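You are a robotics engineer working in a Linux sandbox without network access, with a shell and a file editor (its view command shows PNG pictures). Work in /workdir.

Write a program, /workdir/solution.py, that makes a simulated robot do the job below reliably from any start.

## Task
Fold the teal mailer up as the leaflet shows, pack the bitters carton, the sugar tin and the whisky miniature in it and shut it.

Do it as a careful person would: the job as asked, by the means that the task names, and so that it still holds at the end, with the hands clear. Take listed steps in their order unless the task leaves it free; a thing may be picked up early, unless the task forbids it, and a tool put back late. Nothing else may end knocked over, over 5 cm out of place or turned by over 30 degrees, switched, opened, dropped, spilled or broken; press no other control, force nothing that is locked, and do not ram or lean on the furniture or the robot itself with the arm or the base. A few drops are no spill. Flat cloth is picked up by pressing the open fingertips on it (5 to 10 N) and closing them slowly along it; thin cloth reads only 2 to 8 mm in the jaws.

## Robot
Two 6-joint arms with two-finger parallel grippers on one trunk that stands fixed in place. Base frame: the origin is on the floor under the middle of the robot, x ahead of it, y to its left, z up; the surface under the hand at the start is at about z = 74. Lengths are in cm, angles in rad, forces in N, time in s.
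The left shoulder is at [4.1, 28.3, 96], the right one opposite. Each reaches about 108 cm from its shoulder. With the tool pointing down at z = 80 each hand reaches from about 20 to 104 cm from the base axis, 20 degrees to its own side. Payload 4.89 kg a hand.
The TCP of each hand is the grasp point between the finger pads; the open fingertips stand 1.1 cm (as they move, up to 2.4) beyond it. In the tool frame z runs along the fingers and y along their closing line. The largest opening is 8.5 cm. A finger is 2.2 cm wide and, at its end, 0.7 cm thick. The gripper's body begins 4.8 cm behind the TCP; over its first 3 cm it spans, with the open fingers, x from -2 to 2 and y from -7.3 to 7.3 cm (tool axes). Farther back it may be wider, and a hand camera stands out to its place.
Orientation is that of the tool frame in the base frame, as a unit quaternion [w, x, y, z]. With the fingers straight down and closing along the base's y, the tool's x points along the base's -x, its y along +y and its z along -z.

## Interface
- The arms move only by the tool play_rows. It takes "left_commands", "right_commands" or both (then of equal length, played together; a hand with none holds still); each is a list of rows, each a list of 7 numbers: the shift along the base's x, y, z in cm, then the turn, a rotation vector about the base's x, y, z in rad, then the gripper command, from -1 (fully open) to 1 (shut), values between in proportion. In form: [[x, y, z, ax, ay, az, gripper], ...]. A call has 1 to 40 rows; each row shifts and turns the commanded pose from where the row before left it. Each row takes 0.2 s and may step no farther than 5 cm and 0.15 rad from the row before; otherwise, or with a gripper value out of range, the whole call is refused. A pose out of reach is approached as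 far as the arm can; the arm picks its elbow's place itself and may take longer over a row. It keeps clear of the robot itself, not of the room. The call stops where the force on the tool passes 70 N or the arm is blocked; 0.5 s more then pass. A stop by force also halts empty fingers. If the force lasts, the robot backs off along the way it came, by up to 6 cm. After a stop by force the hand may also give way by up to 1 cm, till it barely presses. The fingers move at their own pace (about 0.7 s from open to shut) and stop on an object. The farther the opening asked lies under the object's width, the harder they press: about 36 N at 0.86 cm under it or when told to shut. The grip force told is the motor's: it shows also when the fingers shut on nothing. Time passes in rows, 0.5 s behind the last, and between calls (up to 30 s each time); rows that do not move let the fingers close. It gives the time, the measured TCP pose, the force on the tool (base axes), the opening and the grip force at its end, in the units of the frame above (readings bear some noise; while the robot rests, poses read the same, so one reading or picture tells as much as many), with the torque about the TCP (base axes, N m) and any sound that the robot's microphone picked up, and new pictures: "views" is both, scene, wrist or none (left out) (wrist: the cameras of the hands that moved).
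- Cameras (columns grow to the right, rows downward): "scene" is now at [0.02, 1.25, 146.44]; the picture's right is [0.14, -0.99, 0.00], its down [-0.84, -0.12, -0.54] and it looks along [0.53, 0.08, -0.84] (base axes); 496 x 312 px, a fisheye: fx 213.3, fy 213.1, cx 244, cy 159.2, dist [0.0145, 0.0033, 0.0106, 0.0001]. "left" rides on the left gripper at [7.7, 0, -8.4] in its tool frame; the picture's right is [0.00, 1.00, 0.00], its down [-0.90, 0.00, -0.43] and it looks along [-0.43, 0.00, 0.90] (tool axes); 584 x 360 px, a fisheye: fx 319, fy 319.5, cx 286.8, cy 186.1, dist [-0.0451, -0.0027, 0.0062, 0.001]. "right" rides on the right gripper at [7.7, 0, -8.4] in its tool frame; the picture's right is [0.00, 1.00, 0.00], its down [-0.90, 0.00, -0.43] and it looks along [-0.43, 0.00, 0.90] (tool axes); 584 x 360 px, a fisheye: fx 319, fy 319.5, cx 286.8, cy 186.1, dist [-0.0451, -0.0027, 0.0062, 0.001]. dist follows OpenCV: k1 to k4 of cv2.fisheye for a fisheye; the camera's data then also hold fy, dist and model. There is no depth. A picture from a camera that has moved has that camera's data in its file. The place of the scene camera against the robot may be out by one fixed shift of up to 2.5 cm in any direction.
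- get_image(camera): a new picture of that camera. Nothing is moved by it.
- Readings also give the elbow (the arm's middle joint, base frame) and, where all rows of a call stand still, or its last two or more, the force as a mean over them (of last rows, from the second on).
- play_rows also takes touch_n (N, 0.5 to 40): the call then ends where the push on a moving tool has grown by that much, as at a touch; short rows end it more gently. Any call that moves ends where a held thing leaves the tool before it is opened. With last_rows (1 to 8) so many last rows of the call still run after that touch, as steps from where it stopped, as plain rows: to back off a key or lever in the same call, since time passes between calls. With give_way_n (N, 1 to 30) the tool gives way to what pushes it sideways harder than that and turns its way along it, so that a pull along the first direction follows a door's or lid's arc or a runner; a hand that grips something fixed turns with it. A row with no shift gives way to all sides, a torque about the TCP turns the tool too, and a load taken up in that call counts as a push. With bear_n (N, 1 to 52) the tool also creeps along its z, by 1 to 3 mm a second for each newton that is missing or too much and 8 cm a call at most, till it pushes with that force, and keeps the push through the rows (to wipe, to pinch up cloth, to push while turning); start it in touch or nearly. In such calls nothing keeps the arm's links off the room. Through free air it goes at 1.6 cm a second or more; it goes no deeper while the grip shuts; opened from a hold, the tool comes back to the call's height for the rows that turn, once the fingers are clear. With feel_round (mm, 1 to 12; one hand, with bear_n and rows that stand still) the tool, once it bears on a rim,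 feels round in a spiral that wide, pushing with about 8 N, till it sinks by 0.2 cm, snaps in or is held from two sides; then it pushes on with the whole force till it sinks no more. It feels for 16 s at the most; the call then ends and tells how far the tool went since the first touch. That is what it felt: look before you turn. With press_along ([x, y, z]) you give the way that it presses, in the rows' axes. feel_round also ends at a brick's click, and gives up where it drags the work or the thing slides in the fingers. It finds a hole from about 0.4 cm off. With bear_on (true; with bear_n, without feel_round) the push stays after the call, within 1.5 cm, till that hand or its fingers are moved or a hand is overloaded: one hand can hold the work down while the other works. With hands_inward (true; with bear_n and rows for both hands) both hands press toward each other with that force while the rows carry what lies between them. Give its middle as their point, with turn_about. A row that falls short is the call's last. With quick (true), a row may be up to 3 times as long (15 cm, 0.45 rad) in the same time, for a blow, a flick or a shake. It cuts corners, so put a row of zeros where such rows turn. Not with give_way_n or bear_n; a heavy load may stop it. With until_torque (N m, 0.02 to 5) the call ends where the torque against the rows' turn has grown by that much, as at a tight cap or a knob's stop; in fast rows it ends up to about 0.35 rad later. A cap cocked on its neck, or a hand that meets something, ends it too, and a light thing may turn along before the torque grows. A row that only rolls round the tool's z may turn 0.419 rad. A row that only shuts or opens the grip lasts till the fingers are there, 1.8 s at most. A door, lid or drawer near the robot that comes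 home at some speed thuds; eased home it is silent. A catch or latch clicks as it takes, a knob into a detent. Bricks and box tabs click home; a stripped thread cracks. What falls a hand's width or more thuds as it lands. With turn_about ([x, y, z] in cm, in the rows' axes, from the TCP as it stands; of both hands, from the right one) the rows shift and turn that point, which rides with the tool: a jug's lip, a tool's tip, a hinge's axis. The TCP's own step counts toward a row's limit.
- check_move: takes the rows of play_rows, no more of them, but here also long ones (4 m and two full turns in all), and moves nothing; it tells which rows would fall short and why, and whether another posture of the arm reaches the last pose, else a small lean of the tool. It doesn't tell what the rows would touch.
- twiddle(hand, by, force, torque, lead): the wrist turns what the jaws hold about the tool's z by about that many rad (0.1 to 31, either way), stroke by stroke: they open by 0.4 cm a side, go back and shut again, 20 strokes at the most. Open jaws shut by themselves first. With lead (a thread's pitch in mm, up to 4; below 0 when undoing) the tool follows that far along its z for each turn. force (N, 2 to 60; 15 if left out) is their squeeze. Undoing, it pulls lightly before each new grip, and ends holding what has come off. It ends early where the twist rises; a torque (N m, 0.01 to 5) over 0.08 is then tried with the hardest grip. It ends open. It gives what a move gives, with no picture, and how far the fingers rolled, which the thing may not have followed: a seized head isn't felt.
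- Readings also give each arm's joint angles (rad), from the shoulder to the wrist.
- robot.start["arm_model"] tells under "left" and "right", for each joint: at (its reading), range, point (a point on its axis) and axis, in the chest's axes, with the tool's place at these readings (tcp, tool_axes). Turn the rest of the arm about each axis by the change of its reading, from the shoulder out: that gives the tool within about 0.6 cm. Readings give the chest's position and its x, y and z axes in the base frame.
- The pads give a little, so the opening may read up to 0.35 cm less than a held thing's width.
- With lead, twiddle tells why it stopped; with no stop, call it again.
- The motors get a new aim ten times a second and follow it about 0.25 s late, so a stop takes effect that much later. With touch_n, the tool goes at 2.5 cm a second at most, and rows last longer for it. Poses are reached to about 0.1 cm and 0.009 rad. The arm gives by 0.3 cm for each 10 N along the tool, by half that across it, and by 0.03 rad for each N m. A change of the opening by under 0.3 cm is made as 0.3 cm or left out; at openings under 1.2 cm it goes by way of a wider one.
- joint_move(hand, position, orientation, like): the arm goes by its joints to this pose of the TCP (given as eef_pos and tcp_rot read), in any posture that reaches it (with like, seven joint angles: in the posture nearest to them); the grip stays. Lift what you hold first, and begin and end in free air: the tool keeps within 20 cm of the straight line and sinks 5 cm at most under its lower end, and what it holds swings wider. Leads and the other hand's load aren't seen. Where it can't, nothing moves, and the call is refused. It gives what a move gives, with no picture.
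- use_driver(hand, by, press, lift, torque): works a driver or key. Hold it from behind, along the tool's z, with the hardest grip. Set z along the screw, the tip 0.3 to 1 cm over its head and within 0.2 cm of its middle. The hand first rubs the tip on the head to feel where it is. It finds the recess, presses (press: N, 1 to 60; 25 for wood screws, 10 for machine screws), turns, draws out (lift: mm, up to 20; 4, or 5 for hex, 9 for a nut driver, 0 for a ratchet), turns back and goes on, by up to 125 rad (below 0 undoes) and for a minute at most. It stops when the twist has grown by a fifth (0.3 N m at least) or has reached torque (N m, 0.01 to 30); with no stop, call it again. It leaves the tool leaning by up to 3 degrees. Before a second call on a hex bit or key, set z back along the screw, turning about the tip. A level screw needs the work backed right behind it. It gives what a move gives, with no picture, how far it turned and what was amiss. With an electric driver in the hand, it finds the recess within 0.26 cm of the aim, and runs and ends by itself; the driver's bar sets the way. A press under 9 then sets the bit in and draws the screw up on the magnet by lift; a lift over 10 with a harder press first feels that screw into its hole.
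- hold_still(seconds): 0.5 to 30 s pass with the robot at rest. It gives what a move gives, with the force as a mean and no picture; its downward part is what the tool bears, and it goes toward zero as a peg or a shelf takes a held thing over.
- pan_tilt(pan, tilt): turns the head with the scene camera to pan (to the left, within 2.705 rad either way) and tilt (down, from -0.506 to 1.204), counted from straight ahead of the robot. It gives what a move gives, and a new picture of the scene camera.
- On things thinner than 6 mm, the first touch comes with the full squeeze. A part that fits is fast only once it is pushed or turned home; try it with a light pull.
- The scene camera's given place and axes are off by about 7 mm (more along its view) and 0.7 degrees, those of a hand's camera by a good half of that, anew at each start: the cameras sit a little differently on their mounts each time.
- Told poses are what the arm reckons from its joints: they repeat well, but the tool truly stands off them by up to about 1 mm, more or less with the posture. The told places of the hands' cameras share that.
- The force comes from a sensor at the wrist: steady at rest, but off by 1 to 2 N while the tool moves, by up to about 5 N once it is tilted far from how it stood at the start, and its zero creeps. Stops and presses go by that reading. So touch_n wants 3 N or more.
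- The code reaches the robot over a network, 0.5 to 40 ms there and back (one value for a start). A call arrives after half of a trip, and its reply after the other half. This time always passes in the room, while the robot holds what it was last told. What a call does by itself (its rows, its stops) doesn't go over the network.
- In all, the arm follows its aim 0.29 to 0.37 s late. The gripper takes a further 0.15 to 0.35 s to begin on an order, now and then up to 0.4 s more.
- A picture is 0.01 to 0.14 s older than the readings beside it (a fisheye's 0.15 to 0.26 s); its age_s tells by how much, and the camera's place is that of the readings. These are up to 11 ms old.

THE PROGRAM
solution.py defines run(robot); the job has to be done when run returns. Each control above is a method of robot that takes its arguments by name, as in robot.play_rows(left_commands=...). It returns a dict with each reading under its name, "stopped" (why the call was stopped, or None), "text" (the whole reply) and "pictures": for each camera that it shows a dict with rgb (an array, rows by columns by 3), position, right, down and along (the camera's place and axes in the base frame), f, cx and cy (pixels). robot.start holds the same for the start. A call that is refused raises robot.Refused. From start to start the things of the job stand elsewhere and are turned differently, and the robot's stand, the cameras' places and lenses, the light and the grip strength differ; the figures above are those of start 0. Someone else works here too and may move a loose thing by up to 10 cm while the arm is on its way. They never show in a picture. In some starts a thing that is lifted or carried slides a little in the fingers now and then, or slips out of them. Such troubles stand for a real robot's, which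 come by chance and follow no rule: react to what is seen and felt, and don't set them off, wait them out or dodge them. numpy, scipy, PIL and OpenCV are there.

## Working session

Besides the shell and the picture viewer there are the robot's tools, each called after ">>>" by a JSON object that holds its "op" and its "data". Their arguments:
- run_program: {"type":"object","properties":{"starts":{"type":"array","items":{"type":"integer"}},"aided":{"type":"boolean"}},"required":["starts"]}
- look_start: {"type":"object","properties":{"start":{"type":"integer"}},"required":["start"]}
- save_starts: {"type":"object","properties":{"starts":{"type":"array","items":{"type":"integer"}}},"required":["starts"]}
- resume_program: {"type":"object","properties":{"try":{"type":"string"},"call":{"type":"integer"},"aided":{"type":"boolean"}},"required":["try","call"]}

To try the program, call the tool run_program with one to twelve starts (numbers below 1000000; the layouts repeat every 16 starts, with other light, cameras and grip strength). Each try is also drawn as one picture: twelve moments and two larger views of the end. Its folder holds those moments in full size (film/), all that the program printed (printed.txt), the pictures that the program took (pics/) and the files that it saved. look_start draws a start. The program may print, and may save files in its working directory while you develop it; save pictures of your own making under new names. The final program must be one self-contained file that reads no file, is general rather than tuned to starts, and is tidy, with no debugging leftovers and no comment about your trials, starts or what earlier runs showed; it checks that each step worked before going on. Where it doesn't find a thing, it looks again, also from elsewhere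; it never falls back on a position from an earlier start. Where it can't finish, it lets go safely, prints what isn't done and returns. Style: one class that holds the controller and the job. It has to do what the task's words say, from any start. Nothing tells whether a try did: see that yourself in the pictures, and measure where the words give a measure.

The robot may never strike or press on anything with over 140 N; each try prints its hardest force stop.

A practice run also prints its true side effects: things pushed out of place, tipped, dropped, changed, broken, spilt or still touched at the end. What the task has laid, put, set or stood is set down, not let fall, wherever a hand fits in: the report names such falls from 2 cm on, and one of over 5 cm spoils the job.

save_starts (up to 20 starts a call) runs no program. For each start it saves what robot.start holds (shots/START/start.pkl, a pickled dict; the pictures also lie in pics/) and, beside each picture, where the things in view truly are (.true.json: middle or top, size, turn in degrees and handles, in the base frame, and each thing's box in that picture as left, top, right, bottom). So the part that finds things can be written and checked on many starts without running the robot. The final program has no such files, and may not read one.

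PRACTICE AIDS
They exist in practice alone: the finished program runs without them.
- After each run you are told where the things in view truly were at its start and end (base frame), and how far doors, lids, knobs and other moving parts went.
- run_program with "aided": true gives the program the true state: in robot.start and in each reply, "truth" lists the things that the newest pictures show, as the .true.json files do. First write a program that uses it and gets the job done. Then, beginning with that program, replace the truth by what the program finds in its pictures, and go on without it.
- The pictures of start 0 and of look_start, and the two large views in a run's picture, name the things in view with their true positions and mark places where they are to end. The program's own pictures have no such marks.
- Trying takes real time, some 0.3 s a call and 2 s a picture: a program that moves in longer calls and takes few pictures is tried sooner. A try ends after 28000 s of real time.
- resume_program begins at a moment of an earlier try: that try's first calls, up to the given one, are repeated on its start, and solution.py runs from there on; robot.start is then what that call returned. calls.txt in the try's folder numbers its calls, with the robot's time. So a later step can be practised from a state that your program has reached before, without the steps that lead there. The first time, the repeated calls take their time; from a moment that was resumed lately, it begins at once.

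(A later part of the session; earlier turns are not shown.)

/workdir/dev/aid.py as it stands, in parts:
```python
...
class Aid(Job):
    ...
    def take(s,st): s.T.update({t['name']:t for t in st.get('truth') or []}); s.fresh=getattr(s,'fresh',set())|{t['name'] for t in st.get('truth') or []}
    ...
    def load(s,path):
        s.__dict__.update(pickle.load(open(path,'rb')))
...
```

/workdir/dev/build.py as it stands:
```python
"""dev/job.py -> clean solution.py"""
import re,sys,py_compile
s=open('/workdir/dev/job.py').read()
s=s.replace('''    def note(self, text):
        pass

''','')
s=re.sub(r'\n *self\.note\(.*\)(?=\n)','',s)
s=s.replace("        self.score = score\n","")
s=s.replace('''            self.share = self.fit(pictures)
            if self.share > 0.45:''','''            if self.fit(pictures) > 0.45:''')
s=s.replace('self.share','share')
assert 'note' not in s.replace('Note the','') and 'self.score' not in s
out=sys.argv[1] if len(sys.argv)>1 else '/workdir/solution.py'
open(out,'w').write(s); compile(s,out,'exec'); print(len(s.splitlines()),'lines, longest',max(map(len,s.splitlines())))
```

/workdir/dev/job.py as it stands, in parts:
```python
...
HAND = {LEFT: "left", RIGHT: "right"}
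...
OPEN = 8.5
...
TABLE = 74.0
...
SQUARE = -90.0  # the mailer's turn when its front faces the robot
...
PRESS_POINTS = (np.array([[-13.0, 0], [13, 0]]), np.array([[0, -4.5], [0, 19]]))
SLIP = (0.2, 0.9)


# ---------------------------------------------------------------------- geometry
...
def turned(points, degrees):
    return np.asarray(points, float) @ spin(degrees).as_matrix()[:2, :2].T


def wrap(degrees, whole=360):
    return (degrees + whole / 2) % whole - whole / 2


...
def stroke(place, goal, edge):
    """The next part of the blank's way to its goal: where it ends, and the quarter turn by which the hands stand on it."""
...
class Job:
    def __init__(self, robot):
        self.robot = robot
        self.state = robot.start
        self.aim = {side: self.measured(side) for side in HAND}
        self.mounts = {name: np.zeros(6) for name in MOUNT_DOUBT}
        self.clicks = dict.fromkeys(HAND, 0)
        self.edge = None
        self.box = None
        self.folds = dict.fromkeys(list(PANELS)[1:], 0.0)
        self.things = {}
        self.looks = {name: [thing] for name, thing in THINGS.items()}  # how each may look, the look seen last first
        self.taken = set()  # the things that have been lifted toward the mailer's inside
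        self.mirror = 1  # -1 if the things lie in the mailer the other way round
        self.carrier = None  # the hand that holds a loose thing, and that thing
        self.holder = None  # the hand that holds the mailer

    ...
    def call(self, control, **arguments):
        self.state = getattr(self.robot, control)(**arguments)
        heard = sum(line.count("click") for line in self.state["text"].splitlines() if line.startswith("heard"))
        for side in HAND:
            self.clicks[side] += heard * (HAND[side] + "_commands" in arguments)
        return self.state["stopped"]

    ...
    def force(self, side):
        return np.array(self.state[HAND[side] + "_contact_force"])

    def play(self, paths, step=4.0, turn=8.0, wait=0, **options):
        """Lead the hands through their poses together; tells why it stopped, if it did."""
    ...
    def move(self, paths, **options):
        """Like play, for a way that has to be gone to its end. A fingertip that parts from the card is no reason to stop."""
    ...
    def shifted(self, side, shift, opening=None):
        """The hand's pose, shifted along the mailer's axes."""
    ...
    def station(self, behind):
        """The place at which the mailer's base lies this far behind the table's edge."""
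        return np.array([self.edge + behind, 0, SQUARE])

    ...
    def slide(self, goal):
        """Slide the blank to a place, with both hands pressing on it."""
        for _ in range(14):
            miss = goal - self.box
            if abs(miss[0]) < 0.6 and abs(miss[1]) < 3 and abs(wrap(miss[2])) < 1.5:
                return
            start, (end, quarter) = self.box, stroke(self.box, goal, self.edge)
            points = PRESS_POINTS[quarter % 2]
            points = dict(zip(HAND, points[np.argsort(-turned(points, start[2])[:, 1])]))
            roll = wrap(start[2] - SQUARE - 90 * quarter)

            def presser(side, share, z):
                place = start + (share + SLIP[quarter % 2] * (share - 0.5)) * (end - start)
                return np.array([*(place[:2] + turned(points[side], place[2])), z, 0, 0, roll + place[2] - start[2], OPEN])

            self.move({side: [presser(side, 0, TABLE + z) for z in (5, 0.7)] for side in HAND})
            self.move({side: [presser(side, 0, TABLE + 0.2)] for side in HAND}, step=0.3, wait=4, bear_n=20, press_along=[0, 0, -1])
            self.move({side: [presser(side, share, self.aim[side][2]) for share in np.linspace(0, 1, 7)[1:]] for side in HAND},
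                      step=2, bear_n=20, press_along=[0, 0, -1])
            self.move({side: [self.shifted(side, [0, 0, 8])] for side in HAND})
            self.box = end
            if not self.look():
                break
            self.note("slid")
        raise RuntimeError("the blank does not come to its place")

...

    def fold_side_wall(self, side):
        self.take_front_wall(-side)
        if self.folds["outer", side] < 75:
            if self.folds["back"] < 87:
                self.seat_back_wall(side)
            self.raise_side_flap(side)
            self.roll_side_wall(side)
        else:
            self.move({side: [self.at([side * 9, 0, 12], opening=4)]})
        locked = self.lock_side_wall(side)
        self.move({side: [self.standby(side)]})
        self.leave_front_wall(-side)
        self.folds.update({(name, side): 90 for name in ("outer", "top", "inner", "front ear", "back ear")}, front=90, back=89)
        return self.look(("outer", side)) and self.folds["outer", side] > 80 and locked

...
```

```bash
cd /workdir && python - <<'E'
p='dev/job.py'; s=open(p).read()
def rep(a,b):
    global s
    assert s.count(a)==1,(a,s.count(a)); s=s.replace(a,b)
rep('''        self.clicks = dict.fromkeys(HAND, 0)
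''','''        self.clicks = {}  # the tabs heard going home, for each side wall that has been begun
''')
rep('''        heard = sum(line.count("click") for line in self.state["text"].splitlines() if line.startswith("heard"))
        for side in HAND:
            self.clicks[side] += heard * (HAND[side] + "_commands" in arguments)
''','''        for side in list(self.clicks)[-1:]:
            self.clicks[side] += sum(line.count("click") for line in self.state["text"].splitlines() if line.startswith("heard"))
''')
rep('''    def fold_side_wall(self, side):
''','''    def fold_side_wall(self, side):
        self.clicks.setdefault(side, 0)
''')
open(p,'w').write(s)
E
cat > dev/drag.py <<'E'
from aid import *
class Drag(Aid):
    def true(s):
        s.take(s.robot.get_image(camera='scene')); m=s.T['teal mailer']; return np.array([*m['centre'][:2],m['yaw']],float)
    def push(s,end,quarter,points=None,step=2,turn=8,force=20,bear=True,opening=OPEN):
        start=s.box=s.true(); end=np.array(end,float); end[2]=start[2]+wrap(end[2]-start[2])
        points=PRESS_POINTS[quarter%2] if points is None else np.array(points,float)
        points=dict(zip(HAND,points[np.argsort(-turned(points,start[2])[:,1])])); roll=wrap(start[2]-SQUARE-90*quarter)
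        def presser(side,share,z):
            place=start+(share+SLIP[quarter%2]*(share-.5))*(end-start)
            return np.array([*(place[:2]+turned(points[side],place[2])),z,0,0,roll+place[2]-start[2],opening])
        s.move({side:[presser(side,0,TABLE+z) for z in (5,.7)] for side in HAND})
        s.move({side:[presser(side,0,TABLE+.2)] for side in HAND},step=.3,wait=4,bear_n=force,press_along=[0,0,-1])
        f0=[round(float(s.force(k)[2])) for k in HAND]
        dz=0 if bear else force/33
        stop=s.play({side:[presser(side,sh,s.aim[side][2]-dz) for sh in np.linspace(0,1,7)[1:]] for side in HAND},step=step,turn=turn,**(dict(bear_n=force,press_along=[0,0,-1]) if bear else {}))
        f1=[round(float(s.force(k)[2])) for k in HAND]
        s.move({side:[s.shifted(side,[0,0,8])] for side in HAND})
        d=s.true()-end; d[2]=wrap(d[2])
        return f"{'ok' if not stop else stop[11:24]+('FORCE' if 'force' in stop else 'other')} F{f0}{f1} miss{d.round(1)}"
E
cat > solution.py <<'E'
import sys; sys.path.insert(0,'/workdir/dev')
from drag import *
def run(robot):
    j=Drag(robot); j.loud=False; j.say=lambda *a:None; j.edge=53
    P0=j.true(); end,q=stroke(P0,j.station(8),53); print(P0,end,q)
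    V={'base':{},'points':dict(points=[[0,-5.66],[0,17.6]]),'slow':dict(step=1,turn=4),'nobear':dict(bear=False),'14N':dict(force=14)}
    for r in range(3):
        for n,k in V.items(): print(n,j.push(end,q,**k),'| back',j.push(P0,q,**k))
E
```

```text
(no output)
```

>>> {"op": "resume_program", "data": {"try": "057_start52", "call": 60, "aided": true}}

```text
start 52: the program ran to its end; ended at 314 s after 187 calls; force stops 5, the hardest at 70 N; side effects: none; picture: runs/059_start52/film.png
truly, at the start (base frame, cm): teal mailer middle [68.3, -12.7, 74.1], turned 120.0 degrees; bitters carton middle [74.3, -41.1, 74.9], turned 12.0 degrees; teal mailer inside top [68.0, -12.9, 74.3], turned 120.0 degrees; sugar tin middle [61.6, -54.1, 74.9], turned -148.0 degrees; whisky miniature middle [79.8, 23.2, 75.0], turned -35.0 degrees; teal mailer right inner wall middle [58.3, 4.3, 74.1], turned to 0.0 degrees (shut 90.0, open 0.0); teal mailer left lid wing middle [58.4, -30.8, 74.1], turned to 0.0 degrees (shut 90.0, open 0.0); teal mailer right wall top middle [60.1, 1.2, 74.1], turned to 0.0 degrees (shut 90.0, open 0.0); teal mailer right outer wall middle [61.9, -1.8, 74.1], turned to -0.0 degrees (shut 90.0, open 0.0); teal mailer left back ear middle [66.5, -27.1, 74.1], turned to 0.0 degrees (shut 90.0, open 0.0); teal mailer right front ear middle [70.1, 1.6, 74.1], turned to -0.0 degrees (shut 90.0, open 0.0); teal mailer right back ear middle [54.9, -7.2, 74.1], turned to 0.0 degrees (shut 90.0, open 0.0); teal mailer tuck flap middle [45.8, -25.9, 74.1], turned to -0.0 degrees (shut 90.0, open 0.0); teal mailer lid middle [53.1, -21.6, 74.1], turned to -0.0 degrees (shut 90.0, open 0.0); teal mailer left inner wall middle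 [78.3, -29.7, 74.1], turned to 0.0 degrees (shut 90.0, open 0.0); teal mailer left wall top middle [76.5, -26.7, 74.1], turned to 0.0 degrees (shut 90.0, open 0.0)
truly, at the end (base frame, cm): teal mailer middle [71.9, -1.1, 74.2], turned 169.0 degrees; bitters carton middle [74.0, -46.0, 74.9], turned 0.0 degrees; teal mailer inside top [71.8, -1.5, 74.3], turned 169.0 degrees; sugar tin middle [61.6, -54.1, 74.9], turned -148.0 degrees; whisky miniature middle [81.0, 32.0, 75.0], turned 0.0 degrees; teal mailer lid middle [68.5, -18.4, 74.1], turned to 0.0 degrees (shut 90.0, open 0.0); teal mailer front wall middle [73.6, 7.6, 74.1], turned to 0.0 degrees (shut 90.0, open 0.0); teal mailer right lid wing middle [58.0, -16.4, 74.2], turned to 1.2 degrees (shut 90.0, open 0.0); teal mailer tuck flap middle [66.8, -26.6, 74.2], turned to 0.6 degrees (shut 90.0, open 0.0); teal mailer left front ear middle [84.9, 5.3, 74.2], turned to 1.0 degrees (shut 90.0, open 0.0); teal mailer back wall middle [70.1, -9.9, 74.2], turned to -0.0 degrees (shut 90.0, open 0.0); teal mailer left outer wall middle [84.2, -3.6, 74.2], turned to 0.1 degrees (shut 90.0, open 0.0); teal mailer right back ear middle [58.9, -7.5, 74.2], turned to 1.1 degrees (shut 90.0, open 0.0); teal mailer left lid wing middle [78.8, -20.5, 74.2], turned to 1.2 degrees (shut 90.0, open 0.0); teal mailer left wall top middle [87.8, -4.2, 74.2], turned to -0.0 degrees (shut 90.0, open 0.0); teal mailer right front ear middle [62.3, 9.7, 74.2], turned to 1.0 degrees (shut 90.0, open 0.0)
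truly, parts that move: teal mailer right inner wall turns from 90 (shut) to 0 (open) degrees: 0 at the start, 0 to 0.2 on the way, 0 at the end; teal mailer left lid wing turns from 90 (shut) to 0 (open) degrees: 0 at the start, 0 to 1.4 on the way, 1.2 at the end; teal mailer right wall top turns from 90 (shut) to 0 (open) degrees: 0 at the start, -0.2 to 0 on the way, -0.1 at the end; teal mailer right outer wall turns from 90 (shut) to 0 (open) degrees: -0 at the start, -0 to 0.3 on the way, 0.3 at the end; teal mailer left back ear turns from 90 (shut) to 0 (open) degrees: 0 at the start, 0 to 1.2 on the way, 1.1 at the end; teal mailer right front ear turns from 90 (shut) to 0 (open) degrees: -0 at the start, -0 to 1.4 on the way, 1 at the end; teal mailer right back ear turns from 90 (shut) to 0 (open) degrees: 0 at the start, 0 to 1.3 on the way, 1.1 at the end; teal mailer tuck flap turns from 90 (shut) to 0 (open) degrees: -0 at the start, -0 to 1.3 on the way, 0.6 at the end
[ 72.5  -1.1 167. ] [ 68.52  -0.72 199.  ] 3
base ok F[16, 21][15, 14] miss[ 0.5 -0.1 -1. ] | back ok F[21, 20][15, 15] miss[-0.6 -0.3  2. ]
points ok F[20, 20][18, 15] miss[ 0.7 -0.1  0. ] | back ok F[20, 20][16, 14] miss[-0.6 -0.1  1. ]
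slow row 15 (rightFORCE F[20, 21][3, 4] miss[  1.8  -0.4 -11. ] | back ok F[20, 20][18, 18] miss[-0.4  0.   1. ]
nobear ok F[20, 18][15, 15] miss[1.  0.3 0. ] | back ok F[19, 19][16, 15] miss[-0.4 -0.1  3. ]
14N ok F[14, 15][11, 12] miss[ 0.5  0.1 -1. ] | back ok F[15, 14][12, 11] miss[-0.9  0.   2. ]
base ok F[19, 20][15, 16] miss[ 0.6 -0.1 -2. ] | back ok F[21, 20][16, 15] miss[-0.6 -0.1  2. ]
points ok F[20, 20][16, 15] miss[0.7 0.2 0. ] | back ok F[19, 20][17, 15] miss[-1.  -0.1  2. ]
slow ok F[19, 20][16, 15] miss[ 0.5  0.2 -2. ] | back ok F[20, 20][16, 16] miss[-0.6 -0.3  0. ]
nobear row 5 (right FORCE F[19, 20][2, 4] miss[  3.2  -0.7 -27. ] | back row 6 (left hFORCE F[20, 20][6, 4] miss[ 0.1 -0.1  1. ]
14N ok F[13, 14][13, 11] miss[ 0.6  0.  -1. ] | back ok F[15, 14][12, 12] miss[-0.6  0.   1. ]
base ok F[20, 20][17, 14] miss[ 0.6 -0.1 -2. ] | back ok F[19, 20][15, 14] miss[-0.6 -0.1  1. ]
points ok F[20, 19][16, 15] miss[ 0.7  0.  -1. ] | back row 6 (left hFORCE F[20, 21][3, 3] miss[-2.4 -0.1 23. ]
slow ok F[20, 21][18, 18] miss[-0.2  0.1  1. ] | back ok F[21, 20][18, 18] miss[-0.7 -0.3  1. ]
nobear row 6 (right FORCE F[19, 19][2, 5] miss[  2.9  -0.7 -23. ] | back ok F[20, 20][26, 23] miss[0.  0.1 0. ]
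14N ok F[15, 12][13, 10] miss[ 0.7 -0.1 -3. ] | back ok F[14, 13][13, 11] miss[-0.6  0.   2. ]
```

```bash
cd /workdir
cat > solution.py <<'E'
import sys; sys.path.insert(0,'/workdir/dev')
from drag import *
def run(robot):
    j=Drag(robot); j.loud=False; j.say=lambda *a:None; j.edge=53
    P0=j.true(); end,q=stroke(P0,j.station(8),53)
    short=lambda t:t if not t.startswith('ok') else t.split('miss')[1]
    print('B',*[short(j.push(e,q,force=13)) for r in range(16) for e in (end,P0)])
    for i in range(6):
        e,q=stroke(j.true(),j.station(8),53); print(q,e.round(),short(j.push(e,q,force=13)),end='; ')
    print('\nA',*[short(j.push(e,0,force=13)) for r in range(7) for e in ([66,-13,-64],[63,0,-90])])
    print('A2',*[short(j.push(e,0,force=13)) for r in range(2) for e in ([61,0,-90],[55.8,0,-90])])
E
```

```text
(no output)
```

>>> {"op": "resume_program", "data": {"try": "057_start52", "call": 60, "aided": true}}

```text
start 52: the program ran to its end; ended at 544 s after 396 calls; force stops 0; side effects: none; picture: runs/060_start52/film.png
truly, at the start (base frame, cm): teal mailer middle [68.3, -12.7, 74.1], turned 120.0 degrees; bitters carton middle [74.3, -41.1, 74.9], turned 12.0 degrees; teal mailer inside top [68.0, -12.9, 74.3], turned 120.0 degrees; sugar tin middle [61.6, -54.1, 74.9], turned -148.0 degrees; whisky miniature middle [79.8, 23.2, 75.0], turned -35.0 degrees; teal mailer right inner wall middle [58.3, 4.3, 74.1], turned to 0.0 degrees (shut 90.0, open 0.0); teal mailer left lid wing middle [58.4, -30.8, 74.1], turned to 0.0 degrees (shut 90.0, open 0.0); teal mailer right wall top middle [60.1, 1.2, 74.1], turned to 0.0 degrees (shut 90.0, open 0.0); teal mailer right outer wall middle [61.9, -1.8, 74.1], turned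 to -0.0 degrees (shut 90.0, open 0.0); teal mailer left back ear middle [66.5, -27.1, 74.1], turned to 0.0 degrees (shut 90.0, open 0.0); teal mailer right front ear middle [70.1, 1.6, 74.1], turned to -0.0 degrees (shut 90.0, open 0.0); teal mailer right back ear middle [54.9, -7.2, 74.1], turned to 0.0 degrees (shut 90.0, open 0.0); teal mailer tuck flap middle [45.8, -25.9, 74.1], turned to -0.0 degrees (shut 90.0, open 0.0); teal mailer lid middle [53.1, -21.6, 74.1], turned to -0.0 degrees (shut 90.0, open 0.0); teal mailer left inner wall middle [78.3, -29.7, 74.1], turned to 0.0 degrees (shut 90.0, open 0.0); teal mailer left wall top middle [76.5, -26.7, 74.1], turned to 0.0 degrees (shut 90.0, open 0.0)
truly, at the end (base frame, cm): teal mailer middle [55.8, 0.0, 74.2], turned -90.0 degrees; bitters carton middle [74.0, -46.0, 74.9], turned 0.0 degrees; teal mailer inside top [56.2, 0.0, 74.3], turned -90.0 degrees; sugar tin middle [61.6, -54.1, 74.9], turned -148.0 degrees; whisky miniature middle [81.0, 32.0, 75.0], turned 0.0 degrees; teal mailer left outer wall middle [55.8, 12.6, 74.2], turned to 0.0 degrees (shut 90.0, open 0.0); teal mailer right outer wall middle [55.9, -12.6, 74.2], turned to 0.0 degrees (shut 90.0, open 0.0); teal mailer left wall top middle [55.8, 16.2, 74.2], turned to -0.1 degrees (shut 90.0, open 0.0); teal mailer right wall top middle [55.9, -16.2, 74.2], turned to -0.1 degrees (shut 90.0, open 0.0); teal mailer left inner wall middle [55.8, 19.7, 74.2], turned to 0.1 degrees (shut 90.0, open 0.0); teal mailer right inner wall middle [55.9, -19.7, 74.2], turned to 0.1 degrees (shut 90.0, open 0.0); teal mailer right front ear middle [47.1, -11.5, 74.2], turned to 0.5 degrees (shut 90.0, open 0.0); teal mailer left front ear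 middle [47.0, 11.5, 74.2], turned to 0.2 degrees (shut 90.0, open 0.0); teal mailer left back ear middle [64.6, 11.6, 74.2], turned to 0.7 degrees (shut 90.0, open 0.0); teal mailer right back ear middle [64.7, -11.4, 74.2], turned to 0.7 degrees (shut 90.0, open 0.0); teal mailer front wall middle [47.0, 0.0, 74.2], turned to 0.2 degrees (shut 90.0, open 0.0)
truly, parts that move: teal mailer right inner wall turns from 90 (shut) to 0 (open) degrees: 0 at the start, -0.1 to 0.4 on the way, 0.1 at the end; teal mailer left lid wing turns from 90 (shut) to 0 (open) degrees: 0 at the start, 0 to 1.3 on the way, 1.1 at the end; teal mailer right wall top turns from 90 (shut) to 0 (open) degrees: 0 at the start, -0.3 to 0.8 on the way, -0.1 at the end; teal mailer right outer wall turns from 90 (shut) to 0 (open) degrees: -0 at the start, -0 to 0.3 on the way, 0 at the end; teal mailer left back ear turns from 90 (shut) to 0 (open) degrees: 0 at the start, 0 to 1 on the way, 0.7 at the end; teal mailer right front ear turns from 90 (shut) to 0 (open) degrees: -0 at the start, -0 to 0.8 on the way, 0.5 at the end; teal mailer right back ear turns from 90 (shut) to 0 (open) degrees: 0 at the start, 0 to 1 on the way, 0.7 at the end; teal mailer tuck flap turns from 90 (shut) to 0 (open) degrees: -0 at the start, -0 to 0.9 on the way, 0.4 at the end
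B [ 1.1  0.3 -4. ] [-0.8 -0.1  2. ] [ 0.6  0.  -4. ] [-1.  0.  2.] [ 0.7  0.1 -3. ] [-1.  0.  3.] [ 0.5  0.1 -3. ] [-1.   0.1  2. ] [ 0.9  0.1 -4. ] [-1.  0.  3.] [ 0.4  0.  -3. ] [-1.2  0.1  2. ] [ 0.6  0.1 -4. ] [-1.  -0.2  3. ] [ 0.4  0.2 -3. ] [-1.  -0.1  2. ] [ 0.7  0.1 -4. ] [-0.8 -0.1  2. ] [ 0.6  0.  -3. ] [-0.9 -0.1  4. ] [ 0.7  0.1 -4. ] [-0.9 -0.1  2. ] [ 0.6  0.  -4. ] [-1.1  0.1  3. ] [ 0.5  0.  -2. ] [-1.1  0.1  2. ] [ 0.6  0.1 -3. ] [-1.1  0.   2. ] [ 0.6  0.1 -5. ] [-1.  0.  2.] [ 0.4 -0.1 -3. ] [-0.8 -0.1  2. ]
3 [ 68.  -1. 201.] [ 0.9  0.1 -4. ]; 3 [  67.    0. -134.] [ 0.2  0.1 -6. ]; 0 [ 61.   0. -90.] [  1.6   0.6 -11. ]; 0 [ 61.   0. -90.] [ 0.3  0.1 -2. ]; 0 [ 61.   0. -90.] [ 0.1  0.  -1. ]; 0 [ 61.   0. -90.] [0.1 0.  0. ]; 
A [-0.5  2.   1. ] [ 0.3 -1.9  0. ] [-0.4  1.6  0. ] [ 0.4 -2.2  1. ] [-0.1  0.8  1. ] [ 0.3 -2.4  1. ] [-0.3  1.3  1. ] [ 0.2 -2.2  0. ] [-0.3  1.2  1. ] [ 0.3 -1.6  0. ] [-0.5  1.8  0. ] [ 0.4 -2.3  1. ] [-0.3  1.2  2. ] [ 0.4 -2.6  1. ]
A2 [ 0.  -0.3  0. ] [ 0.   0.1 -1. ] [0.5 0.3 0. ] [0. 0. 0.]
```

```bash
cd /workdir && python - <<'E'
p='dev/job.py'; s=open(p).read()
def rep(a,b,n=1):
    global s
    assert s.count(a)==n,(a,s.count(a)); s=s.replace(a,b)
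rep('''        self.clicks = {}  # the tabs heard going home, for each side wall that has been begun
''','''        self.wall = None  # the side wall worked on last
        self.clicks = dict.fromkeys(HAND, 0)  # how many tabs of each side wall were heard going home
''')
rep('''        for side in list(self.clicks)[-1:]:
            self.clicks[side] += sum(''','''        if self.wall is not None:
            self.clicks[self.wall] += sum(''')
rep('''        self.clicks.setdefault(side, 0)
''','''        self.wall = side
''')
rep('bear_n=20, press_along=[0, 0, -1])','bear_n=SLIDE_FORCE, press_along=[0, 0, -1])',2)
rep('''SLIP = (0.2, 0.9)
''','''SLIP = (0.2, 0.9)
SLIDE_FORCE = 13
''')
open(p,'w').write(s)
E
cp dev/job.py dev/job_v7.py && python dev/build.py && cp solution.py dev/solution_061.py && diff dev/solution_057.py solution.py
python - <<'E'
import sys,pickle; sys.path.insert(0,'/workdir'); sys.dont_write_bytecode=True
import solution as S
st=pickle.load(open('/workdir/shots/0/start.pkl','rb'))
class R:
    start=st
    def play_rows(s,**k): return {**st,'stopped':None,'text':'time_s: 1\nheard: click, click'}
j=S.Job(R()); j.call('play_rows',left_commands=[]); print(j.clicks); j.wall=S.RIGHT; j.call('play_rows',left_commands=[]); print(j.clicks)
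E
```

```text
1158 lines, longest 149
82a83
> SLIDE_FORCE = 13
343c344,345
<         self.clicks = dict.fromkeys(HAND, 0)
---
>         self.wall = None  # the side wall worked on last
>         self.clicks = dict.fromkeys(HAND, 0)  # how many tabs of each side wall were heard going home
408,410c410,411
<         heard = sum(line.count("click") for line in self.state["text"].splitlines() if line.startswith("heard"))
<         for side in HAND:
<             self.clicks[side] += heard * (HAND[side] + "_commands" in arguments)
---
>         if self.wall is not None:
>             self.clicks[self.wall] += sum(line.count("click") for line in self.state["text"].splitlines() if line.startswith("heard"))
852c853
<             self.move({side: [presser(side, 0, TABLE + 0.2)] for side in HAND}, step=0.3, wait=4, bear_n=20, press_along=[0, 0, -1])
---
>             self.move({side: [presser(side, 0, TABLE + 0.2)] for side in HAND}, step=0.3, wait=4, bear_n=SLIDE_FORCE, press_along=[0, 0, -1])
854c855
<                       step=2, bear_n=20, press_along=[0, 0, -1])
---
>                       step=2, bear_n=SLIDE_FORCE, press_along=[0, 0, -1])
1002a1004
>         self.wall = side
{-1: 0, 1: 0}
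{-1: 0, 1: 2}
```

>>> {"op": "run_program", "data": {"starts": [51,53,54,55,56,57,58,59,60,61,62,68]}}

```text
start 51: the program ran to its end; ended at 632 s after 317 calls; force stops 0; side effects: none; picture: runs/061_start51/film.png
truly, at the start (base frame, cm): teal mailer middle [71.9, 10.0, 74.1], turned -29.0 degrees; bitters carton middle [83.6, -23.5, 74.9], turned -143.0 degrees; teal mailer inside top [72.1, 10.3, 74.3], turned -29.0 degrees; sugar tin middle [52.9, -0.5, 74.9], turned -138.0 degrees; whisky miniature middle [56.4, 43.0, 75.0], turned -140.0 degrees; teal mailer left lid wing middle [71.1, 30.6, 74.1], turned to 0.0 degrees (shut 90.0, open 0.0); teal mailer left back ear middle [66.1, 23.2, 74.1], turned to 0.0 degrees (shut 90.0, open 0.0); teal mailer lid middle [80.4, 25.5, 74.1], turned to -0.0 degrees (shut 90.0, open 0.0); teal mailer left wall top middle [57.8, 17.8, 74.1], turned to 0.0 degrees (shut 90.0, open 0.0); teal mailer back wall middle [76.2, 17.8, 74.1], turned to -0.0 degrees (shut 90.0, open 0.0); teal mailer left outer wall middle [60.9, 16.0, 74.1], turned to -0.0 degrees (shut 90.0, open 0.0); teal mailer left inner wall middle [54.7, 19.5, 74.1], turned to 0.0 degrees (shut 90.0, open 0.0); teal mailer tuck flap middle [84.5, 32.8, 74.1], turned to -0.0 degrees (shut 90.0, open 0.0); teal mailer front wall middle [67.7, 2.2, 74.1], turned to 0.0 degrees (shut 90.0, open 0.0); teal mailer left front ear middle [57.6, 7.8, 74.1], turned to -0.0 degrees (shut 90.0, open 0.0); teal mailer right front ear middle [77.8, -3.2, 74.1], turned to -0.0 degrees (shut 90.0, open 0.0)
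truly, at the end (base frame, cm): teal mailer left wall top middle [55.8, 9.1, 80.6], turned to 92.6 degrees (shut 90.0, open 0.0); teal mailer right wall top middle [56.3, -8.9, 80.6], turned to 92.2 degrees (shut 90.0, open 0.0); teal mailer left lid wing middle [55.9, 8.3, 78.1], turned to 89.1 degrees (shut 90.0, open 0.0); teal mailer right lid wing middle [56.3, -8.1, 78.1], turned to 89.5 degrees (shut 90.0, open 0.0); teal mailer left outer wall middle [55.8, 9.4, 77.4], turned to 89.6 degrees (shut 90.0, open 0.0); teal mailer right outer wall middle [56.3, -9.3, 77.4], turned to 89.6 degrees (shut 90.0, open 0.0); teal mailer left inner wall middle [55.8, 8.7, 77.4], turned to 86.7 degrees (shut 90.0, open 0.0); teal mailer right inner wall middle [56.2, -8.5, 77.4], turned to 87.1 degrees (shut 90.0, open 0.0); teal mailer lid middle [56.0, 0.1, 80.5], turned to 90.2 degrees (shut 90.0, open 0.0); teal mailer front wall middle [50.3, -0.1, 77.4], turned to 89.2 degrees (shut 90.0, open 0.0); teal mailer back wall middle [61.6, 0.2, 77.4], turned to 91.2 degrees (shut 90.0, open 0.0)
truly, parts that move: teal mailer left lid wing turns from 90 (shut) to 0 (open) degrees: 0 at the start, 0 to 151.6 on the way, 89.1 at the end; teal mailer left back ear turns from 90 (shut) to 0 (open) degrees: 0 at the start, -32.3 to 147.2 on the way, 89.5 at the end; teal mailer lid turns from 90 (shut) to 0 (open) degrees: -0 at the start, -3.3 to 90.2 on the way, 90.2 at the end; teal mailer left wall top turns from 90 (shut) to 0 (open) degrees: 0 at the start, -0.4 to 99.3 on the way, 92.6 at the end; teal mailer back wall turns from 90 (shut) to 0 (open) degrees: -0 at the start, -0.4 to 149.4 on the way, 91.2 at the end; teal mailer left outer wall turns from 90 (shut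) to 0 (open) degrees: -0 at the start, -0 to 90.4 on the way, 89.6 at the end; teal mailer left inner wall turns from 90 (shut) to 0 (open) degrees: 0 at the start, 0 to 108.5 on the way, 86.7 at the end; teal mailer tuck flap turns from 90 (shut) to 0 (open) degrees: -0 at the start, -0 to 129.2 on the way, 89.5 at the end
The mailer is folded, packed and shut.

start 53: the program ran to its end; ended at 615 s after 309 calls; force stops 0; side effects: none; picture: runs/061_start53/film.png
truly, at the start (base frame, cm): teal mailer middle [58.0, 0.2, 74.1], turned -103.0 degrees; bitters carton middle [76.8, -24.0, 74.9], turned 90.0 degrees; teal mailer inside top [58.4, 0.1, 74.3], turned -103.0 degrees; sugar tin middle [88.3, -33.0, 74.9], turned -141.0 degrees; whisky miniature middle [78.2, 34.3, 75.0], turned -149.0 degrees; teal mailer left inner wall middle [62.6, 19.4, 74.1], turned to 0.0 degrees (shut 90.0, open 0.0); teal mailer left wall top middle [61.8, 16.0, 74.1], turned to 0.0 degrees (shut 90.0, open 0.0); teal mailer left outer wall middle [60.9, 12.5, 74.1], turned to -0.0 degrees (shut 90.0, open 0.0); teal mailer left back ear middle [69.2, 9.4, 74.1], turned to 0.0 degrees (shut 90.0, open 0.0); teal mailer left front ear middle [52.1, 13.4, 74.1], turned to -0.0 degrees (shut 90.0, open 0.0); teal mailer right inner wall middle [53.5, -19.0, 74.1], turned to 0.0 degrees (shut 90.0, open 0.0); teal mailer right back ear middle [63.9, -13.0, 74.1], turned to 0.0 degrees (shut 90.0, open 0.0); teal mailer right wall top middle [54.3, -15.5, 74.1], turned to 0.0 degrees (shut 90.0, open 0.0); teal mailer right lid wing middle [72.8, -14.1, 74.1], turned to 0.0 degrees (shut 90.0, open 0.0); teal mailer left lid wing middle [77.7,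 6.5, 74.1], turned to 0.0 degrees (shut 90.0, open 0.0); teal mailer right outer wall middle [55.2, -12.0, 74.1], turned to -0.0 degrees (shut 90.0, open 0.0)
truly, at the end (base frame, cm): teal mailer left wall top middle [55.2, 9.1, 80.6], turned to 92.7 degrees (shut 90.0, open 0.0); teal mailer right wall top middle [55.4, -9.0, 80.6], turned to 92.3 degrees (shut 90.0, open 0.0); teal mailer left lid wing middle [55.3, 8.3, 78.1], turned to 89.1 degrees (shut 90.0, open 0.0); teal mailer right lid wing middle [55.5, -8.2, 78.1], turned to 89.1 degrees (shut 90.0, open 0.0); teal mailer left outer wall middle [55.2, 9.4, 77.4], turned to 89.6 degrees (shut 90.0, open 0.0); teal mailer right outer wall middle [55.4, -9.3, 77.4], turned to 89.6 degrees (shut 90.0, open 0.0); teal mailer left inner wall middle [55.2, 8.7, 77.4], turned to 86.7 degrees (shut 90.0, open 0.0); teal mailer right inner wall middle [55.4, -8.6, 77.4], turned to 87.0 degrees (shut 90.0, open 0.0); teal mailer lid middle [55.3, 0.0, 80.5], turned to 90.4 degrees (shut 90.0, open 0.0); teal mailer front wall middle [49.6, 0.0, 77.4], turned to 89.2 degrees (shut 90.0, open 0.0); teal mailer back wall middle [60.9, 0.1, 77.4], turned to 91.1 degrees (shut 90.0, open 0.0)
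truly, parts that move: teal mailer left inner wall turns from 90 (shut) to 0 (open) degrees: 0 at the start, 0 to 105.9 on the way, 86.7 at the end; teal mailer left wall top turns from 90 (shut) to 0 (open) degrees: 0 at the start, -0.3 to 98.8 on the way, 92.7 at the end; teal mailer left outer wall turns from 90 (shut) to 0 (open) degrees: -0 at the start, -0 to 90.4 on the way, 89.6 at the end; teal mailer left back ear turns from 90 (shut) to 0 (open) degrees: 0 at the start, -32.7 to 145.7 on the way, 89.5 at the end; teal mailer left front ear turns from 90 (shut) to 0 (open) degrees: -0 at the start, -14.3 to 152.5 on the way, 89.5 at the end; teal mailer right inner wall turns from 90 (shut) to 0 (open) degrees: 0 at the start, 0 to 109.6 on the way, 87 at the end; teal mailer right back ear turns from 90 (shut) to 0 (open) degrees: 0 at the start, -33.9 to 146.7 on the way, 89.5 at the end; teal mailer right wall top turns from 90 (shut) to 0 (open) degrees: 0 at the start, -0.8 to 97.4 on the way, 92.3 at the end
The mailer is folded, packed and shut.

start 54: the program ran to its end; ended at 590 s after 298 calls; force stops 0; side effects: none; picture: runs/061_start54/film.png
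truly, at the start (base frame, cm): teal mailer middle [71.4, 1.5, 74.1], turned -114.0 degrees; bitters carton middle [53.0, -42.5, 74.9], turned -85.0 degrees; teal mailer inside top [71.8, 1.3, 74.3], turned -114.0 degrees; sugar tin middle [73.9, -38.0, 74.9], turned 16.0 degrees; whisky miniature middle [61.4, 33.8, 75.0], turned -69.0 degrees; teal mailer front wall middle [63.3, 5.1, 74.1], turned to 0.0 degrees (shut 90.0, open 0.0); teal mailer left front ear middle [68.1, 15.5, 74.1], turned to -0.0 degrees (shut 90.0, open 0.0); teal mailer right front ear middle [58.7, -5.5, 74.1], turned to -0.0 degrees (shut 90.0, open 0.0); teal mailer left outer wall middle [76.6, 13.0, 74.1], turned to -0.0 degrees (shut 90.0, open 0.0); teal mailer left wall top middle [78.0, 16.2, 74.1], turned to 0.0 degrees (shut 90.0, open 0.0); teal mailer left inner wall middle [79.4, 19.5, 74.1], turned to 0.0 degrees (shut 90.0, open 0.0); teal mailer right outer wall middle [66.3, -10.1, 74.1], turned to -0.0 degrees (shut 90.0, open 0.0); teal mailer right inner wall middle [63.4, -16.5, 74.1], turned to 0.0 degrees (shut 90.0, open 0.0); teal mailer right wall top middle [64.8, -13.3, 74.1], turned to 0.0 degrees (shut 90.0, open 0.0); teal mailer back wall middle [79.6, -2.2, 74.1], turned to -0.0 degrees (shut 90.0, open 0.0); teal mailer left back ear middle [84.1, 8.4, 74.1], turned to 0.0 degrees (shut 90.0, open 0.0)
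truly, at the end (base frame, cm): teal mailer left wall top middle [56.4, 9.2, 80.6], turned to 93.2 degrees (shut 90.0, open 0.0); teal mailer right wall top middle [56.3, -8.9, 80.6], turned to 92.5 degrees (shut 90.0, open 0.0); teal mailer left lid wing middle [56.5, 8.4, 78.2], turned to 89.0 degrees (shut 90.0, open 0.0); teal mailer right lid wing middle [56.4, -8.1, 78.2], turned to 89.7 degrees (shut 90.0, open 0.0); teal mailer left outer wall middle [56.4, 9.5, 77.4], turned to 89.6 degrees (shut 90.0, open 0.0); teal mailer right outer wall middle [56.3, -9.2, 77.4], turned to 89.6 degrees (shut 90.0, open 0.0); teal mailer left inner wall middle [56.4, 8.8, 77.4], turned to 86.2 degrees (shut 90.0, open 0.0); teal mailer right inner wall middle [56.4, -8.5, 77.4], turned to 86.9 degrees (shut 90.0, open 0.0); teal mailer lid middle [56.4, 0.2, 80.6], turned to 89.8 degrees (shut 90.0, open 0.0); teal mailer tuck flap middle [51.0, 0.2, 77.6], turned to 89.9 degrees (shut 90.0, open 0.0); teal mailer front wall middle [50.7, 0.2, 77.4], turned to 89.2 degrees (shut 90.0, open 0.0); teal mailer back wall middle [62.0, 0.1, 77.4], turned to 91.1 degrees (shut 90.0, open 0.0)
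truly, parts that move: teal mailer front wall turns from 90 (shut) to 0 (open) degrees: 0 at the start, -4 to 143.7 on the way, 89.2 at the end; teal mailer left front ear turns from 90 (shut) to 0 (open) degrees: -0 at the start, -20 to 153.3 on the way, 89.5 at the end; teal mailer right front ear turns from 90 (shut) to 0 (open) degrees: -0 at the start, -20 to 154.5 on the way, 89.5 at the end; teal mailer left outer wall turns from 90 (shut) to 0 (open) degrees: -0 at the start, -0 to 90.4 on the way, 89.6 at the end; teal mailer left wall top turns from 90 (shut) to 0 (open) degrees: 0 at the start, -0.3 to 98.7 on the way, 93.2 at the end; teal mailer left inner wall turns from 90 (shut) to 0 (open) degrees: 0 at the start, 0 to 107.3 on the way, 86.2 at the end; teal mailer right outer wall turns from 90 (shut) to 0 (open) degrees: -0 at the start, -0 to 90.4 on the way, 89.6 at the end; teal mailer right inner wall turns from 90 (shut) to 0 (open) degrees: 0 at the start, 0 to 108.4 on the way, 86.9 at the end
The mailer is folded, packed and shut.

start 55: the program ran to its end; ended at 630 s after 315 calls; force stops 0; side effects: none; picture: runs/061_start55/film.png
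truly, at the start (base frame, cm): teal mailer middle [68.2, -1.1, 74.1], turned -104.0 degrees; bitters carton middle [91.1, -24.7, 74.9], turned 106.0 degrees; teal mailer inside top [68.6, -1.2, 74.3], turned -104.0 degrees; sugar tin middle [74.2, -40.8, 74.9], turned -62.0 degrees; whisky miniature middle [73.6, 28.8, 75.0], turned 44.0 degrees; teal mailer left front ear middle [62.6, 12.2, 74.1], turned to -0.0 degrees (shut 90.0, open 0.0); teal mailer right inner wall middle [63.3, -20.2, 74.1], turned to 0.0 degrees (shut 90.0, open 0.0); teal mailer right wall top middle [64.2, -16.7, 74.1], turned to 0.0 degrees (shut 90.0, open 0.0); teal mailer front wall middle [59.6, 1.1, 74.1], turned to 0.0 degrees (shut 90.0, open 0.0); teal mailer left wall top middle [72.2, 14.6, 74.1], turned to 0.0 degrees (shut 90.0, open 0.0); teal mailer right back ear middle [73.9, -14.4, 74.1], turned to 0.0 degrees (shut 90.0, open 0.0); teal mailer left inner wall middle [73.1, 18.0, 74.1], turned to 0.0 degrees (shut 90.0, open 0.0); teal mailer right outer wall middle [65.1, -13.3, 74.1], turned to -0.0 degrees (shut 90.0, open 0.0); teal mailer left outer wall middle [71.3, 11.1, 74.1], turned to -0.0 degrees (shut 90.0, open 0.0); teal mailer right lid wing middle [82.7, -15.7, 74.1], turned to 0.0 degrees (shut 90.0, open 0.0); teal mailer right front ear middle [56.9, -10.0, 74.1], turned to -0.0 degrees (shut 90.0, open 0.0)
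truly, at the end (base frame, cm): teal mailer left wall top middle [60.6, 9.2, 80.6], turned to 92.5 degrees (shut 90.0, open 0.0); teal mailer right wall top middle [61.2, -8.8, 80.6], turned to 91.6 degrees (shut 90.0, open 0.0); teal mailer left lid wing middle [60.7, 8.5, 78.1], turned to 89.1 degrees (shut 90.0, open 0.0); teal mailer right lid wing middle [61.2, -8.0, 78.1], turned to 89.1 degrees (shut 90.0, open 0.0); teal mailer left outer wall middle [60.5, 9.6, 77.4], turned to 89.6 degrees (shut 90.0, open 0.0); teal mailer right outer wall middle [61.2, -9.1, 77.4], turned to 89.6 degrees (shut 90.0, open 0.0); teal mailer left inner wall middle [60.6, 8.9, 77.4], turned to 86.8 degrees (shut 90.0, open 0.0); teal mailer right inner wall middle [61.1, -8.4, 77.4], turned to 87.7 degrees (shut 90.0, open 0.0); teal mailer lid middle [60.9, 0.2, 80.5], turned to 90.5 degrees (shut 90.0, open 0.0); teal mailer front wall middle [55.2, 0.0, 77.4], turned to 89.3 degrees (shut 90.0, open 0.0); teal mailer back wall middle [66.4, 0.4, 77.4], turned to 91.1 degrees (shut 90.0, open 0.0)
truly, parts that move: teal mailer left front ear turns from 90 (shut) to 0 (open) degrees: -0 at the start, -16.9 to 150.7 on the way, 89.5 at the end; teal mailer right inner wall turns from 90 (shut) to 0 (open) degrees: 0 at the start, 0 to 109.1 on the way, 87.7 at the end; teal mailer right wall top turns from 90 (shut) to 0 (open) degrees: 0 at the start, -0.9 to 94.2 on the way, 91.6 at the end; teal mailer front wall turns from 90 (shut) to 0 (open) degrees: 0 at the start, -3.5 to 142.5 on the way, 89.3 at the end; teal mailer left wall top turns from 90 (shut) to 0 (open) degrees: 0 at the start, -0.4 to 99 on the way, 92.5 at the end; teal mailer right back ear turns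 from 90 (shut) to 0 (open) degrees: 0 at the start, -34.8 to 146.9 on the way, 89.5 at the end; teal mailer left inner wall turns from 90 (shut) to 0 (open) degrees: 0 at the start, 0 to 109.1 on the way, 86.8 at the end; teal mailer right outer wall turns from 90 (shut) to 0 (open) degrees: -0 at the start, -0 to 90.4 on the way, 89.6 at the end
The mailer is folded, packed and shut.

start 56: the program ran to its end; ended at 660 s after 338 calls; force stops 0; side effects: none; picture: runs/061_start56/film.png
truly, at the start (base frame, cm): teal mailer middle [66.1, 3.9, 74.1], turned -154.0 degrees; bitters carton middle [70.5, -39.7, 74.9], turned 91.0 degrees; teal mailer inside top [66.2, 3.5, 74.3], turned -154.0 degrees; sugar tin middle [65.2, -26.5, 74.9], turned 100.0 degrees; whisky miniature middle [55.8, 30.3, 75.0], turned -166.0 degrees; teal mailer front wall middle [62.2, 11.9, 74.1], turned to 0.0 degrees (shut 90.0, open 0.0); teal mailer left front ear middle [72.6, 16.8, 74.1], turned to -0.0 degrees (shut 90.0, open 0.0); teal mailer tuck flap middle [77.4, -19.5, 74.1], turned to -0.0 degrees (shut 90.0, open 0.0); teal mailer right lid wing middle [64.2, -16.6, 74.1], turned to 0.0 degrees (shut 90.0, open 0.0); teal mailer right front ear middle [51.9, 6.8, 74.1], turned to -0.0 degrees (shut 90.0, open 0.0); teal mailer left outer wall middle [77.4, 9.4, 74.1], turned to -0.0 degrees (shut 90.0, open 0.0); teal mailer left wall top middle [80.6, 10.9, 74.1], turned to 0.0 degrees (shut 90.0, open 0.0); teal mailer lid middle [73.7, -12.0, 74.1], turned to -0.0 degrees (shut 90.0, open 0.0); teal mailer right outer wall middle [54.7, -1.6, 74.1], turned to -0.0 degrees (shut 90.0, open 0.0); teal mailer left inner wall middle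 [83.8, 12.5, 74.1], turned to 0.0 degrees (shut 90.0, open 0.0); teal mailer back wall middle [69.9, -4.1, 74.1], turned to -0.0 degrees (shut 90.0, open 0.0)
truly, at the end (base frame, cm): teal mailer left wall top middle [55.4, 9.1, 80.6], turned to 92.5 degrees (shut 90.0, open 0.0); teal mailer right wall top middle [55.6, -8.9, 80.6], turned to 92.2 degrees (shut 90.0, open 0.0); teal mailer left lid wing middle [55.5, 8.3, 78.1], turned to 89.1 degrees (shut 90.0, open 0.0); teal mailer right lid wing middle [55.6, -8.1, 78.1], turned to 89.1 degrees (shut 90.0, open 0.0); teal mailer left outer wall middle [55.4, 9.4, 77.4], turned to 89.6 degrees (shut 90.0, open 0.0); teal mailer right outer wall middle [55.6, -9.3, 77.4], turned to 89.6 degrees (shut 90.0, open 0.0); teal mailer right inner wall middle [55.6, -8.5, 77.4], turned to 87.2 degrees (shut 90.0, open 0.0); teal mailer left inner wall middle [55.4, 8.7, 77.4], turned to 86.9 degrees (shut 90.0, open 0.0); teal mailer lid middle [55.5, 0.1, 80.5], turned to 90.4 degrees (shut 90.0, open 0.0); teal mailer front wall middle [49.8, 0.0, 77.4], turned to 89.2 degrees (shut 90.0, open 0.0); teal mailer back wall middle [61.1, 0.1, 77.4], turned to 91.2 degrees (shut 90.0, open 0.0)
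truly, parts that move: teal mailer front wall turns from 90 (shut) to 0 (open) degrees: 0 at the start, -3.8 to 144.5 on the way, 89.2 at the end; teal mailer left front ear turns from 90 (shut) to 0 (open) degrees: -0 at the start, -22.3 to 153.7 on the way, 89.5 at the end; teal mailer tuck flap turns from 90 (shut) to 0 (open) degrees: -0 at the start, -0 to 128.1 on the way, 89.2 at the end; teal mailer right lid wing turns from 90 (shut) to 0 (open) degrees: 0 at the start, 0 to 150.2 on the way, 89.1 at the end; teal mailer right front ear turns from 90 (shut) to 0 (open) degrees: -0 at the start, -22.3 to 151.9 on the way, 89.5 at the end; teal mailer left outer wall turns from 90 (shut) to 0 (open) degrees: -0 at the start, -0 to 90.4 on the way, 89.6 at the end; teal mailer left wall top turns from 90 (shut) to 0 (open) degrees: 0 at the start, -0.4 to 98.5 on the way, 92.5 at the end; teal mailer lid turns from 90 (shut) to 0 (open) degrees: -0 at the start, -3.1 to 90.4 on the way, 90.4 at the end
The mailer is folded, packed and shut.

start 57: the program ran to its end; ended at 617 s after 310 calls; force stops 0; side effects: none; picture: runs/061_start57/film.png
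truly, at the start (base frame, cm): teal mailer middle [63.2, -0.3, 74.1], turned -110.0 degrees; bitters carton middle [71.6, -30.6, 74.9], turned 12.0 degrees; teal mailer inside top [63.5, -0.4, 74.3], turned -110.0 degrees; sugar tin middle [50.7, -33.4, 74.9], turned 163.0 degrees; whisky miniature middle [52.6, 25.8, 75.0], turned -103.0 degrees; teal mailer left front ear middle [58.9, 13.5, 74.1], turned to -0.0 degrees (shut 90.0, open 0.0); teal mailer front wall middle [54.8, 2.8, 74.1], turned to 0.0 degrees (shut 90.0, open 0.0); teal mailer left outer wall middle [67.5, 11.5, 74.1], turned to -0.0 degrees (shut 90.0, open 0.0); teal mailer left wall top middle [68.8, 14.9, 74.1], turned to 0.0 degrees (shut 90.0, open 0.0); teal mailer left inner wall middle [70.0, 18.2, 74.1], turned to 0.0 degrees (shut 90.0, open 0.0); teal mailer right inner wall middle [56.3, -18.8, 74.1], turned to 0.0 degrees (shut 90.0, open 0.0); teal mailer right back ear middle [67.4, -14.1, 74.1], turned to 0.0 degrees (shut 90.0, open 0.0); teal mailer right wall top middle [57.5, -15.5, 74.1], turned to 0.0 degrees (shut 90.0, open 0.0); teal mailer right lid wing middle [76.0, -16.4, 74.1], turned to 0.0 degrees (shut 90.0, open 0.0); teal mailer left back ear middle [75.4, 7.4, 74.1], turned to 0.0 degrees (shut 90.0, open 0.0); teal mailer right outer wall middle [58.8, -12.1, 74.1], turned to -0.0 degrees (shut 90.0, open 0.0)
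truly, at the end (base frame, cm): teal mailer left wall top middle [55.3, 9.1, 80.6], turned to 92.7 degrees (shut 90.0, open 0.0); teal mailer right wall top middle [55.6, -8.9, 80.6], turned to 92.3 degrees (shut 90.0, open 0.0); teal mailer left lid wing middle [55.4, 8.4, 78.1], turned to 89.1 degrees (shut 90.0, open 0.0); teal mailer right lid wing middle [55.7, -8.1, 78.1], turned to 89.1 degrees (shut 90.0, open 0.0); teal mailer left outer wall middle [55.3, 9.5, 77.4], turned to 89.6 degrees (shut 90.0, open 0.0); teal mailer right outer wall middle [55.6, -9.2, 77.4], turned to 89.6 degrees (shut 90.0, open 0.0); teal mailer left inner wall middle [55.3, 8.8, 77.4], turned to 86.6 degrees (shut 90.0, open 0.0); teal mailer right inner wall middle [55.6, -8.5, 77.4], turned to 87.1 degrees (shut 90.0, open 0.0); teal mailer lid middle [55.5, 0.1, 80.5], turned to 90.4 degrees (shut 90.0, open 0.0); teal mailer front wall middle [49.8, 0.0, 77.4], turned to 89.3 degrees (shut 90.0, open 0.0); teal mailer back wall middle [61.1, 0.2, 77.4], turned to 91.1 degrees (shut 90.0, open 0.0)
truly, parts that move: teal mailer left front ear turns from 90 (shut) to 0 (open) degrees: -0 at the start, -23.2 to 151.5 on the way, 89.5 at the end; teal mailer front wall turns from 90 (shut) to 0 (open) degrees: 0 at the start, -3.4 to 144.8 on the way, 89.3 at the end; teal mailer left outer wall turns from 90 (shut) to 0 (open) degrees: -0 at the start, -0 to 90.4 on the way, 89.6 at the end; teal mailer left wall top turns from 90 (shut) to 0 (open) degrees: 0 at the start, -0.3 to 98.6 on the way, 92.7 at the end; teal mailer left inner wall turns from 90 (shut) to 0 (open) degrees: 0 at the start, 0 to 104.8 on the way, 86.6 at the end; teal mailer right inner wall turns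 from 90 (shut) to 0 (open) degrees: 0 at the start, 0 to 109.1 on the way, 87.1 at the end; teal mailer right back ear turns from 90 (shut) to 0 (open) degrees: 0 at the start, -32.2 to 146.5 on the way, 89.5 at the end; teal mailer right wall top turns from 90 (shut) to 0 (open) degrees: 0 at the start, -0.8 to 97.9 on the way, 92.3 at the end
The mailer is folded, packed and shut.

start 58: the program ran to its end; ended at 595 s after 298 calls; force stops 0; side effects: none; picture: runs/061_start58/film.png
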